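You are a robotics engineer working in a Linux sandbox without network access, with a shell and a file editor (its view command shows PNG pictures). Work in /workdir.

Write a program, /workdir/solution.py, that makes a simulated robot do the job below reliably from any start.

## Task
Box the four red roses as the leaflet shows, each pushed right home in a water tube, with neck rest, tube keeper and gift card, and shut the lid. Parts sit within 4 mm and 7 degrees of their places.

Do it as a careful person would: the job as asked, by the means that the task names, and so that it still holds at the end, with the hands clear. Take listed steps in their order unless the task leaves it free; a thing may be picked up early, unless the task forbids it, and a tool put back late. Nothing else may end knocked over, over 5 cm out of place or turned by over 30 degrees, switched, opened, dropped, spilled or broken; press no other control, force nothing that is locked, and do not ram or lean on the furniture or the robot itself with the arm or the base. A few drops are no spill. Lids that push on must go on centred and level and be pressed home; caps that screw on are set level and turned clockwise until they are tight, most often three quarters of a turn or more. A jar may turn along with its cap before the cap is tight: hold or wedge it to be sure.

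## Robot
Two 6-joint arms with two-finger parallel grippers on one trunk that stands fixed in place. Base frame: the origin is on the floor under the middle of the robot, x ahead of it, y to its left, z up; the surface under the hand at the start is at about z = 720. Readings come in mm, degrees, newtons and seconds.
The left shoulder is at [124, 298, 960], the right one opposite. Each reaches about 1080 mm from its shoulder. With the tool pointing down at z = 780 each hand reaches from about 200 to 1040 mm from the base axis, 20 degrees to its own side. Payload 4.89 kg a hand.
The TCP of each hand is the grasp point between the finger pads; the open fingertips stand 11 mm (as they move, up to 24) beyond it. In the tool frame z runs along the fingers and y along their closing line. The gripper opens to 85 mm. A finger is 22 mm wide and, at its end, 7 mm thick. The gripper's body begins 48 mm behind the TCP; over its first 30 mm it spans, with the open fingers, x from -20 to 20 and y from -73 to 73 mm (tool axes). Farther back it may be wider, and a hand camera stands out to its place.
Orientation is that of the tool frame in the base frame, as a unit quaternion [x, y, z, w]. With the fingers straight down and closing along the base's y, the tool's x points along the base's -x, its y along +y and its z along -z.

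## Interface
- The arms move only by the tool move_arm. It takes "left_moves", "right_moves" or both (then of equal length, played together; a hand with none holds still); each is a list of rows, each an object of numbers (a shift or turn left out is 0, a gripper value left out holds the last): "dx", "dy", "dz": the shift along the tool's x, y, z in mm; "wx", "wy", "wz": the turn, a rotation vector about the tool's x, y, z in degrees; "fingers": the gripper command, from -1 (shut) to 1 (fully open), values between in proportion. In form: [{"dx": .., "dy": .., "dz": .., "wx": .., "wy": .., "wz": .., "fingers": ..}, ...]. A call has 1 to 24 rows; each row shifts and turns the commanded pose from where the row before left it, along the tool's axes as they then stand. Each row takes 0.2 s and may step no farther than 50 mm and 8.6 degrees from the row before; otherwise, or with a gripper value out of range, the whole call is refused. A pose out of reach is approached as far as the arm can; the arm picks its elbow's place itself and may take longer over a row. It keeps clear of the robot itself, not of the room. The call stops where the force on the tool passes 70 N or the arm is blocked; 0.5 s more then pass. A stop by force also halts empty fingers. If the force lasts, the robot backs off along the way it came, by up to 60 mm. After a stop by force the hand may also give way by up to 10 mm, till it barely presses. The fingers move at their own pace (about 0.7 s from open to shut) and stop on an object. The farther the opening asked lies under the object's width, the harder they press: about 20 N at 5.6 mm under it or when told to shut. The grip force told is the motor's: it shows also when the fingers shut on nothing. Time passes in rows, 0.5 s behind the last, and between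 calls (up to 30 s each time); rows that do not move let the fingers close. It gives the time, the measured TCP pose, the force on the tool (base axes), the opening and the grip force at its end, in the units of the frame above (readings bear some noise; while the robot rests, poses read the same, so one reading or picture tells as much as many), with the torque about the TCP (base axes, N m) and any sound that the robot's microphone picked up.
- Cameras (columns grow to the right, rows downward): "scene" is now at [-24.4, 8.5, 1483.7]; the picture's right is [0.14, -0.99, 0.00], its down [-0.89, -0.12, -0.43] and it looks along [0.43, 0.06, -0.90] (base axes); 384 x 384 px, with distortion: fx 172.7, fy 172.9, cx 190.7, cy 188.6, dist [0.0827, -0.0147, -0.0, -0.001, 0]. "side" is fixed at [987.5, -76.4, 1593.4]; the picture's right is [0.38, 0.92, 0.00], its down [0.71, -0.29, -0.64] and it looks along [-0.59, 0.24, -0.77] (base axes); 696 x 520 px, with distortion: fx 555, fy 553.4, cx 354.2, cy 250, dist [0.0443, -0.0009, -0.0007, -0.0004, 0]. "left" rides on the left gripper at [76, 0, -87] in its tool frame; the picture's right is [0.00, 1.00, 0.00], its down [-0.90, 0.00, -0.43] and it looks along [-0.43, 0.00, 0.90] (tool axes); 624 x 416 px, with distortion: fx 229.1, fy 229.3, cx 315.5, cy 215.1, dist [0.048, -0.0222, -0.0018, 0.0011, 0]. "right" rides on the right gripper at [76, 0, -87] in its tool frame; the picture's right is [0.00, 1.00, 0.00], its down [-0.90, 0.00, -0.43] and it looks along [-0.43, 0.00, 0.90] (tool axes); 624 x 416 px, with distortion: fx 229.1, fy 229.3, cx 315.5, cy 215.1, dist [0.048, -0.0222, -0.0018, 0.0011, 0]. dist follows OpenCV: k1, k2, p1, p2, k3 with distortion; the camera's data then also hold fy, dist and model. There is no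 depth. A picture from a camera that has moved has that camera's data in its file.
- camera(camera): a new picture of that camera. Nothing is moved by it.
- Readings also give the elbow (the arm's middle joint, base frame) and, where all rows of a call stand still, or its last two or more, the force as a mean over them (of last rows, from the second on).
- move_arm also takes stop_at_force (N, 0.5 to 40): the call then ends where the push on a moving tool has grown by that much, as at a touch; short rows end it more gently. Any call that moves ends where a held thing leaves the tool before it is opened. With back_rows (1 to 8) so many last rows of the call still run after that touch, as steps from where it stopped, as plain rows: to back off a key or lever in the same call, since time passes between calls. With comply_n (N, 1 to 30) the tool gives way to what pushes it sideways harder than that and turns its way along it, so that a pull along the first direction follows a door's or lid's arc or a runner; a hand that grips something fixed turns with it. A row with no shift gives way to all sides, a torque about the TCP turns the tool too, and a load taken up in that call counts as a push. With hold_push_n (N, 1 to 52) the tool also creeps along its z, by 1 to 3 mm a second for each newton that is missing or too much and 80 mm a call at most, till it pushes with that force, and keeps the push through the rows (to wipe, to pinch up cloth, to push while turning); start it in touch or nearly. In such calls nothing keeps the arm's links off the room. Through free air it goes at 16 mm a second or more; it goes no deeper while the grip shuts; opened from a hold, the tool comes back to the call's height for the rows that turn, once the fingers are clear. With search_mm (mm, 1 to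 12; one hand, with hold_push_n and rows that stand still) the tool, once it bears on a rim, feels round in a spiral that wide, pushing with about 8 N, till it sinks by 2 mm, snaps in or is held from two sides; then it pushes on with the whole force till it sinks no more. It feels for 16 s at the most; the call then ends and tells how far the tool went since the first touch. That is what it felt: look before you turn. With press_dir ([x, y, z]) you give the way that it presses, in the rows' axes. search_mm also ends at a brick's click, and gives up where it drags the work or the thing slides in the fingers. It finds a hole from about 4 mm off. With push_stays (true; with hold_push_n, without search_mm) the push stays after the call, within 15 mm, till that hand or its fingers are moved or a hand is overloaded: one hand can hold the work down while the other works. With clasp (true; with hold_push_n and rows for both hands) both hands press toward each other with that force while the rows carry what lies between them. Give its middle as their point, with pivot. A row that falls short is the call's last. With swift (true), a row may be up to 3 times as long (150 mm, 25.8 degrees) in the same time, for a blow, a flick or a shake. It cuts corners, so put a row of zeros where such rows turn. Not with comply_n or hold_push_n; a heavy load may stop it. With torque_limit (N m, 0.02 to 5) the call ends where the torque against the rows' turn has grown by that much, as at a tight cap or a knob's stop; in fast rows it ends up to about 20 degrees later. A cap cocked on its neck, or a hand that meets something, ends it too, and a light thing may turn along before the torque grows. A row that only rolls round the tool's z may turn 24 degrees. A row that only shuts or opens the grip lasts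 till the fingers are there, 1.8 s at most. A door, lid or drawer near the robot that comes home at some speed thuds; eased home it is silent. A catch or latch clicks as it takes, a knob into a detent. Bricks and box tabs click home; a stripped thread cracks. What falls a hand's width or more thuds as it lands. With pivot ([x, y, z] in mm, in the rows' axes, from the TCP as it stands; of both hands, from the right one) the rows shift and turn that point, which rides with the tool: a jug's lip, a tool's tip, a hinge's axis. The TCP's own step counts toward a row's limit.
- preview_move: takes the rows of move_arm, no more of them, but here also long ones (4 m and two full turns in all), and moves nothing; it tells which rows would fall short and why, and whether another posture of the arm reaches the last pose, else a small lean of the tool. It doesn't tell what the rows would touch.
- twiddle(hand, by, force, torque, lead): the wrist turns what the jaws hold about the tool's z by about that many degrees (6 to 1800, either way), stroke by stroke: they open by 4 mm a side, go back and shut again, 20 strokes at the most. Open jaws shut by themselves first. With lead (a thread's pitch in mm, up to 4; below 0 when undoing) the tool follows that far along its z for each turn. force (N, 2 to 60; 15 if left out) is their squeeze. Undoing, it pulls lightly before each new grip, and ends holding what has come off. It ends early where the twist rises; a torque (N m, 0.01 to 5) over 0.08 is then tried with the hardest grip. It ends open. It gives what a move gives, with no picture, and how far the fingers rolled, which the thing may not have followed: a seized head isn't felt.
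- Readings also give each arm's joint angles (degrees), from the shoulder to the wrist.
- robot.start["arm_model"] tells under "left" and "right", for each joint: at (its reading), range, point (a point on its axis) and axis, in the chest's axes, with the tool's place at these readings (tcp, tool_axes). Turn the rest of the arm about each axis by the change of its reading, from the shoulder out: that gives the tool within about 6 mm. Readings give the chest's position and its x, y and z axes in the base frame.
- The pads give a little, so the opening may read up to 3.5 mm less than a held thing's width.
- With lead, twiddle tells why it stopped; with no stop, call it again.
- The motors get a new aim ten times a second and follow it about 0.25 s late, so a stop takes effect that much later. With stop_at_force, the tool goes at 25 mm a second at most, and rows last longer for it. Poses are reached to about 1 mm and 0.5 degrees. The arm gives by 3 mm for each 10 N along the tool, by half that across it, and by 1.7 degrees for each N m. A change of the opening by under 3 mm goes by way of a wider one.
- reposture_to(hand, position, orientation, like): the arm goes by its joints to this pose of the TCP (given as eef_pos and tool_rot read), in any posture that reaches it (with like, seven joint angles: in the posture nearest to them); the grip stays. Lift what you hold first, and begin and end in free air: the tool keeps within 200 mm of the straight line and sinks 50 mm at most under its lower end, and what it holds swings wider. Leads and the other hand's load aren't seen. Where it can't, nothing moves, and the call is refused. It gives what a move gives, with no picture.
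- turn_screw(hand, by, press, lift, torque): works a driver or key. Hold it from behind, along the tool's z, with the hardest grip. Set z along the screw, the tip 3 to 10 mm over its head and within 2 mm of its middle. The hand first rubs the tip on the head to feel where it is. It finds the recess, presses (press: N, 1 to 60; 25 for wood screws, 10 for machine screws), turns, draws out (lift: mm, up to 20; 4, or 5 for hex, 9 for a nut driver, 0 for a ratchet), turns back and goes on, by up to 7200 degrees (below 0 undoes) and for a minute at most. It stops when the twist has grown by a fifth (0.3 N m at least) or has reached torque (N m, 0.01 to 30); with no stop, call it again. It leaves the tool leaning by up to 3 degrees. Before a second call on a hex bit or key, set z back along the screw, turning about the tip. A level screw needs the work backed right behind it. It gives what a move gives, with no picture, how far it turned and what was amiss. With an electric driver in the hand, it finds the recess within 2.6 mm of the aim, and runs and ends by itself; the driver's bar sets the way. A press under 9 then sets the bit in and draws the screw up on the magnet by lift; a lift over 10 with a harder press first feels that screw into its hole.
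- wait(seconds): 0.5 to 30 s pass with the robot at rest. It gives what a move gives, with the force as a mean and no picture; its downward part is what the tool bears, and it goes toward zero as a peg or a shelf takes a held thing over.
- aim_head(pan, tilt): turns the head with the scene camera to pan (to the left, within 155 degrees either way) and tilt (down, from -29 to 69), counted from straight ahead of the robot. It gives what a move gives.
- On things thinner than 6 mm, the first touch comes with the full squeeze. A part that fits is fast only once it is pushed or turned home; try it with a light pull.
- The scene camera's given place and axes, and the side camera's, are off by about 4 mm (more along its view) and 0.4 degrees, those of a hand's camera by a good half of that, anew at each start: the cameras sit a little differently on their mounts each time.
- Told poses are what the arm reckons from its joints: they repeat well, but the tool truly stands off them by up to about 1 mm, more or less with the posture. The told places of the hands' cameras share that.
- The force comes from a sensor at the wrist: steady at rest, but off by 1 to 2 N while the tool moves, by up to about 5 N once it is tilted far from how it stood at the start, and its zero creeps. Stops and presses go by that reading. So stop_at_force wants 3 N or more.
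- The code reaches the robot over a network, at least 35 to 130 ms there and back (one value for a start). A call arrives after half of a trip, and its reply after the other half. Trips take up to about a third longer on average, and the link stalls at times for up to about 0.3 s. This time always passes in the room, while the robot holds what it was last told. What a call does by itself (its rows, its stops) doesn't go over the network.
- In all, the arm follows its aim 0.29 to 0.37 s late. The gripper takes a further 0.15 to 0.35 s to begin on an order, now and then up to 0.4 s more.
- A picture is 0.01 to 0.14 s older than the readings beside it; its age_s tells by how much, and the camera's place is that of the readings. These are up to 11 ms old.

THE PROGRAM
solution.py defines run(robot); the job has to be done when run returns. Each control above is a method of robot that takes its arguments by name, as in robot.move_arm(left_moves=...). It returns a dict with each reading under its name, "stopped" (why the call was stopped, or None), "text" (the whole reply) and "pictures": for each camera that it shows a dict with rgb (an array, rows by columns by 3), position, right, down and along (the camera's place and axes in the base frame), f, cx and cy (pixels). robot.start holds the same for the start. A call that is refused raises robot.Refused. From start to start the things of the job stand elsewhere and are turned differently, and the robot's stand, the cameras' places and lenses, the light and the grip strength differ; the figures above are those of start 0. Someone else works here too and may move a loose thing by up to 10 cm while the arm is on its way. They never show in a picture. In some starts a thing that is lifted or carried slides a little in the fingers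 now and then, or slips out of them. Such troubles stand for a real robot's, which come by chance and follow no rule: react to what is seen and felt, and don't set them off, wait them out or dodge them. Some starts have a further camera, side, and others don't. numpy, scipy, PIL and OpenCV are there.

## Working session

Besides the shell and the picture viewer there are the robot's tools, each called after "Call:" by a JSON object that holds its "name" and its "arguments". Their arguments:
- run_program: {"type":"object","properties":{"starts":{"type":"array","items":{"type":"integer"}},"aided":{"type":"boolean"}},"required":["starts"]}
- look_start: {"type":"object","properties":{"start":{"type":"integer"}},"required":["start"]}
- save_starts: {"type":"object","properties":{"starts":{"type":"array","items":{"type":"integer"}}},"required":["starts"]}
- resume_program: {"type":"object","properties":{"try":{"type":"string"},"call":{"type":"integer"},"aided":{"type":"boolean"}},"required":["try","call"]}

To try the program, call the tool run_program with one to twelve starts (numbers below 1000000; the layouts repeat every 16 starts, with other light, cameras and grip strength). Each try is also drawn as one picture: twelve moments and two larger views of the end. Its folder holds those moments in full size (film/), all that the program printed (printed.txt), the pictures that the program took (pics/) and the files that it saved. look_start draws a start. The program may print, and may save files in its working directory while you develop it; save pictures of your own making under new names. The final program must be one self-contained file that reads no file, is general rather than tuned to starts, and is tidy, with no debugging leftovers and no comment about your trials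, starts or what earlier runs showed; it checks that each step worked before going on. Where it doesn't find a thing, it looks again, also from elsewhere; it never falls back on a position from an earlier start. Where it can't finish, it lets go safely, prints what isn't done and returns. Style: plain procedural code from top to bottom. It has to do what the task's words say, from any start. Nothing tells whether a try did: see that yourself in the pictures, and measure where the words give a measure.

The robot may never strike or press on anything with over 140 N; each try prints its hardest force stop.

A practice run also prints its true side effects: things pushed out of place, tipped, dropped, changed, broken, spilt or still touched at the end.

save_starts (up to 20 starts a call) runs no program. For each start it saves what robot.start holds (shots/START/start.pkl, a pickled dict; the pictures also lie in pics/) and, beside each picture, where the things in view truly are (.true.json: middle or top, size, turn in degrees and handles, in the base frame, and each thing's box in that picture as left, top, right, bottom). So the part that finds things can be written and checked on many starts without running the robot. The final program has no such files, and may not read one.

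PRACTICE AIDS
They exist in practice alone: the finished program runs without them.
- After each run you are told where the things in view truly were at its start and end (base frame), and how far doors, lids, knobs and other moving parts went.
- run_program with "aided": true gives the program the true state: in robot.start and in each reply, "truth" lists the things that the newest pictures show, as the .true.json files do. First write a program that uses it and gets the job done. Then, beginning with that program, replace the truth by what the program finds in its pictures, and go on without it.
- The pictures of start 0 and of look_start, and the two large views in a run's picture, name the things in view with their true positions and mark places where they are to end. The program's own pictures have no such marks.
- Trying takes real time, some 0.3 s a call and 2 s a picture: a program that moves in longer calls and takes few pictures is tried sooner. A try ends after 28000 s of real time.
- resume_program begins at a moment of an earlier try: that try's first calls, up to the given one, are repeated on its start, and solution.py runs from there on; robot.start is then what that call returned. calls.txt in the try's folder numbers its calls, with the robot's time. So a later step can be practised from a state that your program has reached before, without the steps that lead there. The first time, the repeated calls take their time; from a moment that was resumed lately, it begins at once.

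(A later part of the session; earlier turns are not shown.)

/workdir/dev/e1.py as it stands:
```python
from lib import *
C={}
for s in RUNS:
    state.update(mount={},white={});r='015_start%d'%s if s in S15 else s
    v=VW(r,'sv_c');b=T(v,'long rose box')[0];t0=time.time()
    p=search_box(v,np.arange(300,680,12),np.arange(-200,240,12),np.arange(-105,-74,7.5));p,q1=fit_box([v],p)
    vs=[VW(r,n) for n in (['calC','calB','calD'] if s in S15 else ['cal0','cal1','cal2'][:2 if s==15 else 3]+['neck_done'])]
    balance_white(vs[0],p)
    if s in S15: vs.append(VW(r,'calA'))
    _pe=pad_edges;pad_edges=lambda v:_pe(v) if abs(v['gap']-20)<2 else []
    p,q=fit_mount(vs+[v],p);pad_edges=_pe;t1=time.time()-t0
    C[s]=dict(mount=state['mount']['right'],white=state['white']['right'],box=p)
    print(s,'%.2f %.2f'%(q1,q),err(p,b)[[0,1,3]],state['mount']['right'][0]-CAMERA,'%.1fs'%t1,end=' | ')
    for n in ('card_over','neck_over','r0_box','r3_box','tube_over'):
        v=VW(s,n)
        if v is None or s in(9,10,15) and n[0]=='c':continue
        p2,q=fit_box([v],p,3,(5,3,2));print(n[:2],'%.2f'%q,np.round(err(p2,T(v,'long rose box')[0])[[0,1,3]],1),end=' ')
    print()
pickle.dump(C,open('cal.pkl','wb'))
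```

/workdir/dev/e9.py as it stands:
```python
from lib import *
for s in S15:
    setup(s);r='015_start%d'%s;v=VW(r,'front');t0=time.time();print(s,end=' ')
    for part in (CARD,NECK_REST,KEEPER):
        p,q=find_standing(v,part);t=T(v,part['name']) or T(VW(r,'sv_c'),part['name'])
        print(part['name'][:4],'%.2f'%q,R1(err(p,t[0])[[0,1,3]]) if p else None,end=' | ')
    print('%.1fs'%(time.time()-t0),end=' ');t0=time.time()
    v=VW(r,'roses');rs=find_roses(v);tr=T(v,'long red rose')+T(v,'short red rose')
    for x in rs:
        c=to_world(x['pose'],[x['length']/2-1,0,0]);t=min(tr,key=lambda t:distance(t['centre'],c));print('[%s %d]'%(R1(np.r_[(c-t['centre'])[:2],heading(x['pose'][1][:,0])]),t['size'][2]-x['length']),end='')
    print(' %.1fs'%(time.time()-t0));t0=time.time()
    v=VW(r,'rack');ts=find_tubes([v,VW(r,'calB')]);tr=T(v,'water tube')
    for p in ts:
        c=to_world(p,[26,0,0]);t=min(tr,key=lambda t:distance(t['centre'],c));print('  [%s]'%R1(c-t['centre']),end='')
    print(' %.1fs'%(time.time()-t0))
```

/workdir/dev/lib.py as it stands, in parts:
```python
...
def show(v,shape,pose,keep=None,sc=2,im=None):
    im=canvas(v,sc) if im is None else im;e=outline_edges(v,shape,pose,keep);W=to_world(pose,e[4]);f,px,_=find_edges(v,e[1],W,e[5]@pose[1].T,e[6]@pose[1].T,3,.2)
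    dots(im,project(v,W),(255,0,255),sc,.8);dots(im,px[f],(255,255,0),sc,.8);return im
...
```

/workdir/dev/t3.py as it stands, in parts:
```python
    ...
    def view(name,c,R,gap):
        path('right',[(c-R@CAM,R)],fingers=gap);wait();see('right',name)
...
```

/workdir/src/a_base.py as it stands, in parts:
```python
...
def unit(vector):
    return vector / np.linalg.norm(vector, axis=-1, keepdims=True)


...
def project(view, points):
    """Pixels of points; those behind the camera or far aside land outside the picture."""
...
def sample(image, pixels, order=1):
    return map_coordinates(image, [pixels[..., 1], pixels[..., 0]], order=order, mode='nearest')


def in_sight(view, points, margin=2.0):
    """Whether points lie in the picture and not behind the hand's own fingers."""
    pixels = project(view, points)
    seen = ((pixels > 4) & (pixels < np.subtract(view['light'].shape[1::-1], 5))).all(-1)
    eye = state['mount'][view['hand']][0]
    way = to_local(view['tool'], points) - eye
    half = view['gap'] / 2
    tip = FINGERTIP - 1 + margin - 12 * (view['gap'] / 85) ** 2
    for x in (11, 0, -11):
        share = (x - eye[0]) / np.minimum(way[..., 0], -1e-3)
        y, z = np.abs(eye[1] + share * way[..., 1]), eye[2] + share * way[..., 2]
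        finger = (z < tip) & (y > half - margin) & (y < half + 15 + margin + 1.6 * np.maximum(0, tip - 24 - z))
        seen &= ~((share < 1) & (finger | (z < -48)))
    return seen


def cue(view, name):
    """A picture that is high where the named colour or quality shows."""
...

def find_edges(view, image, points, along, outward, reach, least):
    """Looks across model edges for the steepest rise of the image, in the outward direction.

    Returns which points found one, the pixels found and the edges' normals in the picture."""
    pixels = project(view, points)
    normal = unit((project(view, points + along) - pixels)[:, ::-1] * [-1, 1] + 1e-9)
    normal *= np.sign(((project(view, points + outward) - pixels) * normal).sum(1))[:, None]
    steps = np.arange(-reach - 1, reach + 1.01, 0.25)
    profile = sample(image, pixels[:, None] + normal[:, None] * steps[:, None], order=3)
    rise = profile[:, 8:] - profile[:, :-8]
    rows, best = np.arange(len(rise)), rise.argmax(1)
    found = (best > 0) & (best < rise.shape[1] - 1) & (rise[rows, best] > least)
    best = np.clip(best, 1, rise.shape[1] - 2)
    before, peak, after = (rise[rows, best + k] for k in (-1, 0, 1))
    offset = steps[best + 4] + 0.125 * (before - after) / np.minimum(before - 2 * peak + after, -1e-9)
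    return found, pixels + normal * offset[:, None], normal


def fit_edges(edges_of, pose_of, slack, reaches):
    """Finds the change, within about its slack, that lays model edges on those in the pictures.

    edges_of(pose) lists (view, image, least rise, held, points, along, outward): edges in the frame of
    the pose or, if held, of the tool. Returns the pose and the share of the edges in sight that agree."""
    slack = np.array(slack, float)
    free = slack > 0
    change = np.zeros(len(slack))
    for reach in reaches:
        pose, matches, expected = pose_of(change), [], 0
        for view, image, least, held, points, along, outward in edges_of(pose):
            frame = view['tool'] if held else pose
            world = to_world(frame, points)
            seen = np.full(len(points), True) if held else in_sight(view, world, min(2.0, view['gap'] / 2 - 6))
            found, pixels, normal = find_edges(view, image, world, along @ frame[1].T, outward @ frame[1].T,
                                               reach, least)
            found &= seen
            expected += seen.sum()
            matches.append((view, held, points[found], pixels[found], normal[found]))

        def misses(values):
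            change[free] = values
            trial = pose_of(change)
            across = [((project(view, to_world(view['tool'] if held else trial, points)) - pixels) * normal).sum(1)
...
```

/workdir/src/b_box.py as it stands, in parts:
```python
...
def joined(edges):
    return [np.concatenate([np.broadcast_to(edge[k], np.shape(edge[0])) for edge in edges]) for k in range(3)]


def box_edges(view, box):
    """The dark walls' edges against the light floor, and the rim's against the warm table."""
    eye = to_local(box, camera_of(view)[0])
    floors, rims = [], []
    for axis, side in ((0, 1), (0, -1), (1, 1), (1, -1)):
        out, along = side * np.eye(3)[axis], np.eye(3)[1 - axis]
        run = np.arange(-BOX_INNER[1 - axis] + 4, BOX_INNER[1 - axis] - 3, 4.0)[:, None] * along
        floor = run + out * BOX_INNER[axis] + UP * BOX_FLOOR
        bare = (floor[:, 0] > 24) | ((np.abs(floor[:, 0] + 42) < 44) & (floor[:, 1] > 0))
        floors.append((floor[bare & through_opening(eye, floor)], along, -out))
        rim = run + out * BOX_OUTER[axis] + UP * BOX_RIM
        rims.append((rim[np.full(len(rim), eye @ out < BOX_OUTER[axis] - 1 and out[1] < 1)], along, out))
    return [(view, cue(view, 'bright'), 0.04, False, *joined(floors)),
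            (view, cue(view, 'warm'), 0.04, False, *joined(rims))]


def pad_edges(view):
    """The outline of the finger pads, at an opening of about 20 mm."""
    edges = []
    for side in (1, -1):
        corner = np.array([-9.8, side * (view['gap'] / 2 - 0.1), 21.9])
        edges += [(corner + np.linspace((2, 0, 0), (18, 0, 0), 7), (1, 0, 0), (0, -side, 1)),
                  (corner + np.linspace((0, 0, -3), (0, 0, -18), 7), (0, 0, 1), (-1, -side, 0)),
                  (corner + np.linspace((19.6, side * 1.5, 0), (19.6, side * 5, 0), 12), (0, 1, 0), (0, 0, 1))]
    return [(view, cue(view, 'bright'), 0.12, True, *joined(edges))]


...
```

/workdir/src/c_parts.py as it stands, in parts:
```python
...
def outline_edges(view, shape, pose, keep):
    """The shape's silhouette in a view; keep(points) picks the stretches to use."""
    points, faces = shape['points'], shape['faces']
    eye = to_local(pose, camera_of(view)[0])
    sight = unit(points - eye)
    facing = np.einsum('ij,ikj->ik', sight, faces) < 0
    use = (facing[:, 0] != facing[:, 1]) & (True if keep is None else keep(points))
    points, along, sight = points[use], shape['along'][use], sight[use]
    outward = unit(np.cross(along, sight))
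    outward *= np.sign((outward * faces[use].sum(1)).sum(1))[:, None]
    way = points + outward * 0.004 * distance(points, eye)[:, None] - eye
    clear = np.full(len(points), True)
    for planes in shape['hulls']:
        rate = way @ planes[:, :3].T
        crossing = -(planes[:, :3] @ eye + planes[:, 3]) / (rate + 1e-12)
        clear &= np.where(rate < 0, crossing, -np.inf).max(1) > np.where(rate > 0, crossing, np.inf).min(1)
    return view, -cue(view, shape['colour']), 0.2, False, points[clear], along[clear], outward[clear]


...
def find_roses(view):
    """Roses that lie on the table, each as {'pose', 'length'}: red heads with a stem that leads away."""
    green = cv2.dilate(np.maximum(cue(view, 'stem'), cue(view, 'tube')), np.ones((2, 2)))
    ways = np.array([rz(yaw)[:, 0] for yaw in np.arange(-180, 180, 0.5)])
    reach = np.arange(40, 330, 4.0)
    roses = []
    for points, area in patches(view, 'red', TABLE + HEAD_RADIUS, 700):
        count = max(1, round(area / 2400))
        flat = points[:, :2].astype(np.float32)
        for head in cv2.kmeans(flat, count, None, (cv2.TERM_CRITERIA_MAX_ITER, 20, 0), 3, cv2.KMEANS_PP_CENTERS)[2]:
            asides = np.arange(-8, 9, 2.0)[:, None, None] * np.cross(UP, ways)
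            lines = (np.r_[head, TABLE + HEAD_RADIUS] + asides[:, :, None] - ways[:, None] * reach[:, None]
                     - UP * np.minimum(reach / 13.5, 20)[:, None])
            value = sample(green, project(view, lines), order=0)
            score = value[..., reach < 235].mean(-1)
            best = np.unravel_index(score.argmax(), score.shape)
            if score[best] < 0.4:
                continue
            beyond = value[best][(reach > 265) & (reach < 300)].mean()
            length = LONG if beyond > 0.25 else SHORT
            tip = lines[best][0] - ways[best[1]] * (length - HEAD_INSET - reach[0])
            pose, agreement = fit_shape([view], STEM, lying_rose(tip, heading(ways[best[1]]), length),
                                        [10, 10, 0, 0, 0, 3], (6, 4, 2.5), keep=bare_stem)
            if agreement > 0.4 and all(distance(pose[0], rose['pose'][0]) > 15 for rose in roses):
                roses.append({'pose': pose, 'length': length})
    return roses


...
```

View /workdir/pics/a.png

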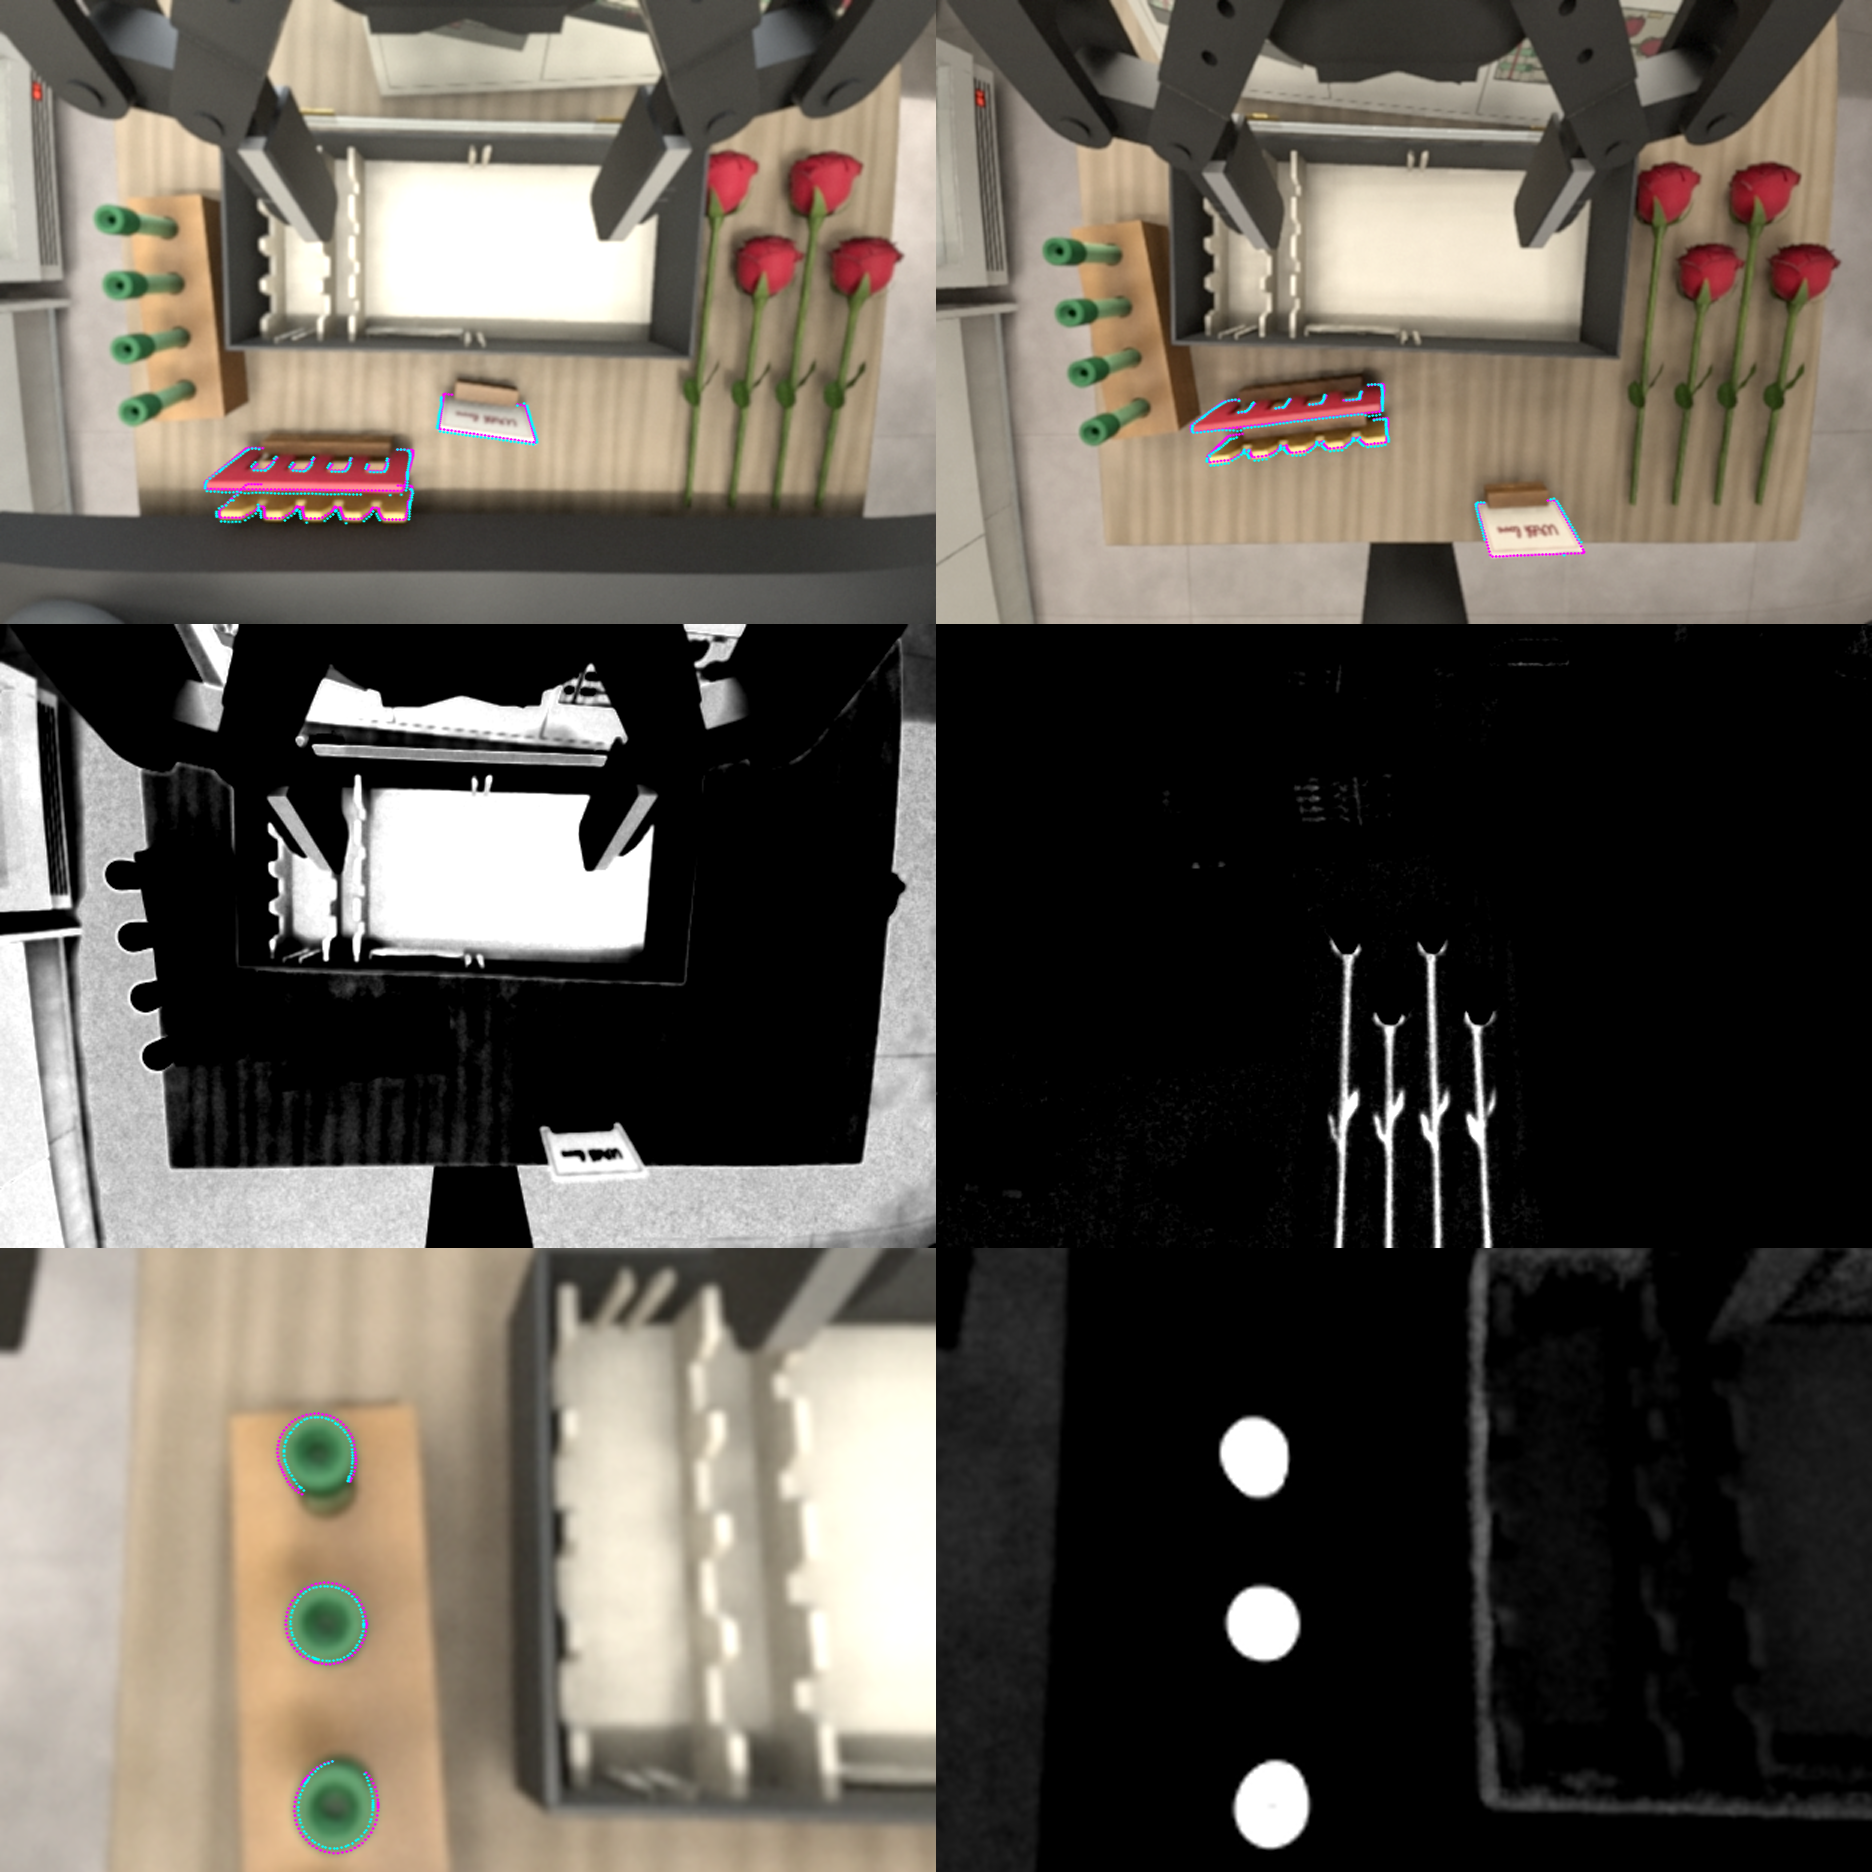

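```bash
cd /workdir/src && python - <<'E'
s=open('a_base.py').read()
a=s.index('def find_edges');b=s.index('def fit_edges')
s=s[:a]+'''def steepest(profiles, steps):
    """Where each profile rises most over 2 px, by how much, and whether that is short of its ends."""
    rise = profiles[:, 8:] - profiles[:, :-8]
    best = np.clip(rise.argmax(1), 1, rise.shape[1] - 2)
    before, peak, after = (rise[np.arange(len(rise)), best + k] for k in (-1, 0, 1))
    between = np.clip(0.125 * (before - after) / np.minimum(before - 2 * peak + after, -1e-9), -0.25, 0.25)
    return steps[best + 4] + between, peak, best == rise.argmax(1)


def find_edges(view, name, points, along, outward, reach):
    """Looks across model edges for the named cue's edge: a rise of light, or the end of a colour.

    Returns which points found one, the pixels found and the edges' normals in the picture."""
    pixels = project(view, points)
    normal = unit((project(view, points + along) - pixels)[:, ::-1] * [-1, 1] + 1e-9)
    normal *= np.sign(((project(view, points + outward) - pixels) * normal).sum(1))[:, None]
    steps = np.arange(-reach - 1, reach + 1.01, 0.25)
    profiles = sample(cue(view, name), pixels[:, None] + normal[:, None] * steps[:, None], order=3)
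    if name in ('bright', 'warm'):
        offset, rise, inner = steepest(profiles, steps)
        return inner & (rise > 0.04), pixels + normal * offset[:, None], normal
    offset, rise, inner = steepest(-profiles, steps)
    pixels = pixels + normal * offset[:, None]
    # A colour spreads towards the darker side, so the edge itself is then taken from the light.
    steps = np.arange(-3.25, 3.26, 0.25)
    across = pixels[:, None] + normal[:, None] * steps[:, None]
    light = np.stack([sample(view['light'][..., k], across, order=3) for k in range(3)], -1)
    offset, _, sharp = steepest((light * (light[:, -3:-2] - light[:, 2:3])).sum(-1), steps)
    return inner & (rise > 0.2), pixels + normal * (offset * sharp)[:, None], normal


'''+s[b:]
s=s.replace("(view, image, least rise, held,","(view, cue name, held,").replace("for view, image, least, held, points","for view, name, held, points")
s=s.replace("""find_edges(view, image, world, along @ frame[1].T, outward @ frame[1].T,
                                               reach, least)""","find_edges(view, name, world, along @ frame[1].T, outward @ frame[1].T, reach)")
s=s.replace("""            seen = np.full(len(points), True) if held else in_sight(view, world, min(2.0, view['gap'] / 2 - 6))
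""","""            seen = np.full(len(points), True) if held else in_sight(view, world)
""").replace("def in_sight(view, points, margin=2.0):","def in_sight(view, points):").replace("FINGERTIP - 1 + margin - 12","FINGERTIP + 1 - 12").replace("(y > half - margin) & (y < half + 15 + margin + 1.6","(y > half - 2) & (y < half + 17 + 1.6")
open('a_base.py','w').write(s)
s=open('b_box.py').read()
s=s.replace("""    return [(view, cue(view, 'bright'), 0.04, False, *joined(floors)),
            (view, cue(view, 'warm'), 0.04, False, *joined(rims))]""","    return [(view, 'bright', False, *joined(floors)), (view, 'warm', False, *joined(rims))]").replace("(view, cue(view, 'bright'), 0.12, True,","(view, 'bright', True,")
open('b_box.py','w').write(s)
s=open('c_parts.py').read()
s=s.replace("return view, -cue(view, shape['colour']), 0.2, False,","return view, shape['colour'], False,")
s=s.replace("""            if score[best] < 0.4:
                continue
""","""            if score[best] < 0.4 or not in_sight(view, lines[best][reach == 280]):
                continue
""")
open('c_parts.py','w').write(s)
E
cd ../dev; sed -i 's/W=to_world(pose,e\[4\]);f,px,_=find_edges(v,e\[1\],W,e\[5\]@pose\[1\].T,e\[6\]@pose\[1\].T,3,.2)/W=to_world(pose,e[3]);f,px,_=find_edges(v,e[1],W,e[4]@pose[1].T,e[5]@pose[1].T,4);f\&=in_sight(v,W)/' lib.py; python e1.py > e1.txt; sed -i "s/\[v,VW(r,'calB')\]/[v,VW(r,'front')]/" e9.py; python e9.py | cut -c1-200
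```

```text
0 gift 0.99 0.4 1.4 -0.1 | neck 0.75 -0.3 0.3 0.5 | tube 0.80 0.1 1.3 0.4 | 3.8s [-0.2 -1.2 0.1 0][-34.0 -0.1 -0.6 -70][-0.7 -0.7 -0.2 0][-0.1 -0.8 -0.1 0] 0.8s
  [0.5 -0.6 0.3]  [0.4 0.3 0.7]  [-0.4 0.1 0.4]  [0.0 -0.5 0.6] 0.9s
1 gift 0.88 0.6 0.2 0.3 | neck 0.87 -0.2 0.3 0.4 | tube 0.87 0.2 0.6 0.4 | 2.0s [1.7 -0.5 -0.4 0][-0.7 -0.2 -0.2 0][7.2 -0.2 0.0 0][2.1 0.3 -0.0 0] 0.8s
  [0.8 -0.3 0.4]  [0.1 -0.2 0.8]  [0.6 -0.3 0.6]  [0.3 -0.5 1.0] 1.0s
3 gift 0.89 0.5 0.5 -0.0 | neck 0.93 0.5 1.1 0.2 | tube 0.97 0.3 0.6 0.2 | 1.4s [0.7 0.2 0.3 0][0.1 -1.1 -0.4 0][0.5 -0.5 -0.1 0][0.4 -0.6 -0.1 0] 0.7s
  [-0.6 -0.4 1.7]  [0.4 -0.3 0.3]  [0.6 -0.3 -0.1]  [0.4 0.5 -0.2] 0.8s
4 gift 0.99 0.4 0.4 -0.1 | neck 0.94 0.9 0.1 0.3 | tube 0.87 0.5 0.2 0.1 | 1.0s [-0.2 -0.2 0.2 0][-0.3 0.6 0.5 0] 0.5s
  [-0.1 -0.3 1.1]  [-0.2 -0.8 1.2]  [-0.5 -0.3 1.1] 0.6s
5 gift 0.99 0.2 0.7 0.5 | neck 0.94 -0.1 -1.0 0.1 | tube 0.97 -1.2 -0.7 0.2 | 1.4s [-1.3 -0.4 0.0 0][0.2 -0.1 0.2 0][-0.6 0.1 0.4 0][0.0 0.1 0.3 0] 0.7s
  [-1.7 0.4 4.1]  [-1.4 0.7 1.7]  [-1.1 0.0 2.0]  [-1.1 -0.1 1.9] 0.9s
7 gift 0.97 -0.6 0.8 0.1 | neck 0.93 -0.6 0.2 0.0 | tube 0.95 -0.4 1.2 0.0 | 1.1s [-0.8 -1.4 -0.2 0][-0.7 -0.3 0.4 0] 0.6s
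  [-0.4 0.1 1.4]  [0.4 -0.9 1.0]  [-0.1 -0.3 0.9]  [0.2 -0.3 1.2] 1.0s
8 gift 0.99 1.0 -0.9 0.4 | neck 0.88 -0.4 -1.7 -0.1 | tube 0.91 0.4 -0.7 -0.1 | 1.7s [-1.6 -0.5 -0.1 0][-1.3 -0.4 -0.1 0] 0.6s
  [-2.0 -0.2 3.3]  [-1.6 -0.9 1.4]  [-1.0 -0.2 1.0]  [-1.3 -0.7 1.3] 1.0s
9 gift 0.92 0.8 -1.1 -0.0 | neck 0.85 -0.0 0.1 0.3 | tube 0.92 0.9 0.1 0.1 | 1.6s [-1.0 -0.1 0.0 0][-1.2 -0.7 -0.2 0] 0.6s
  [-2.3 -1.0 3.6]  [-0.2 -0.9 0.2]  [-0.6 -1.4 0.4]  [-0.4 -1.3 0.4] 1.0s
10 gift 0.44 -104.8 361.6 -5.1 | neck 0.94 -0.1 -0.9 0.4 | tube 0.92 0.1 -0.0 0.4 | 2.1s [-0.2 -1.4 0.0 0][0.3 -1.1 0.1 0] 0.6s
  [-0.0 -0.2 0.8]  [-0.7 -0.7 0.9]  [-0.8 -1.1 1.5]  [0.0 -0.4 1.4] 1.0s
13 gift 0.99 0.4 -0.8 0.3 | neck 0.91 -0.1 -1.3 -0.3 | tube 0.87 -0.4 -1.0 -0.1 | 2.1s [-0.1 0.2 -0.0 0][-0.4 0.0 -0.0 0] 0.6s
  [-2.2 -0.6 0.4]  [-1.4 -0.6 1.4]  [-1.4 -0.4 1.2]  [-1.0 -0.3 1.0] 1.0s
14 gift 0.94 -0.1 -1.1 0.1 | neck 0.84 -0.1 -0.8 0.1 | tube 0.91 0.4 -0.7 0.0 | 0.9s [-1.3 -1.2 -0.3 0][-2.0 -0.3 0.4 0][-1.9 -1.0 -0.2 0][-2.2 -1.2 -0.3 0] 0.9s
  [-0.5 -1.1 1.6]  [-0.9 -1.2 0.5]  [-1.5 -0.7 1.6]  [-1.5 -0.3 1.6] 1.0s
22 gift 0.92 0.4 -0.8 0.6 | neck 0.79 -1.5 -3.9 -0.2 | tube 0.80 -0.9 -2.6 -1.2 | 4.4s [-0.7 0.1 -0.0 0][0.6 -0.8 -0.2 0] 0.6s
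  [0.0 -0.3 0.3]  [-0.4 -0.4 0.5]  [-0.2 0.3 0.4]  [-0.3 -0.3 0.7] 1.0s
```

```bash
cd /workdir; ls; ls src dev; wc -l src/*.py dev/*.py
```

```text
dev
pics
runs
shots
solution.py
src
start0
summ.py
dev:
A.txt
B.txt
base.py
cal.pkl
ds.py
e1.py
e1.txt
e10.py
e2.py
e3.py
e4.py
e5.py
e6.py
e7.py
e8.py
e9.py
fit1.py
geo.py
lib.py
mont.py
o1.py
slides.py
t1.py
t2.py
t3.py
x5_1.npy
x5_2.npy
x6.pkl
x7.pkl
x8.pkl

src:
a_base.py
all.py
b_box.py
c_parts.py
   241 src/a_base.py
   508 src/all.py
    88 src/b_box.py
   179 src/c_parts.py
    72 dev/base.py
     8 dev/ds.py
    19 dev/e1.py
    13 dev/e10.py
    23 dev/e2.py
    11 dev/e3.py
    40 dev/e4.py
     8 dev/e5.py
    53 dev/e6.py
    64 dev/e7.py
    61 dev/e8.py
    15 dev/e9.py
    63 dev/fit1.py
    58 dev/geo.py
    40 dev/lib.py
    14 dev/mont.py
     4 dev/o1.py
    22 dev/slides.py
   192 dev/t1.py
   274 dev/t2.py
    17 dev/t3.py
  2087 total
```

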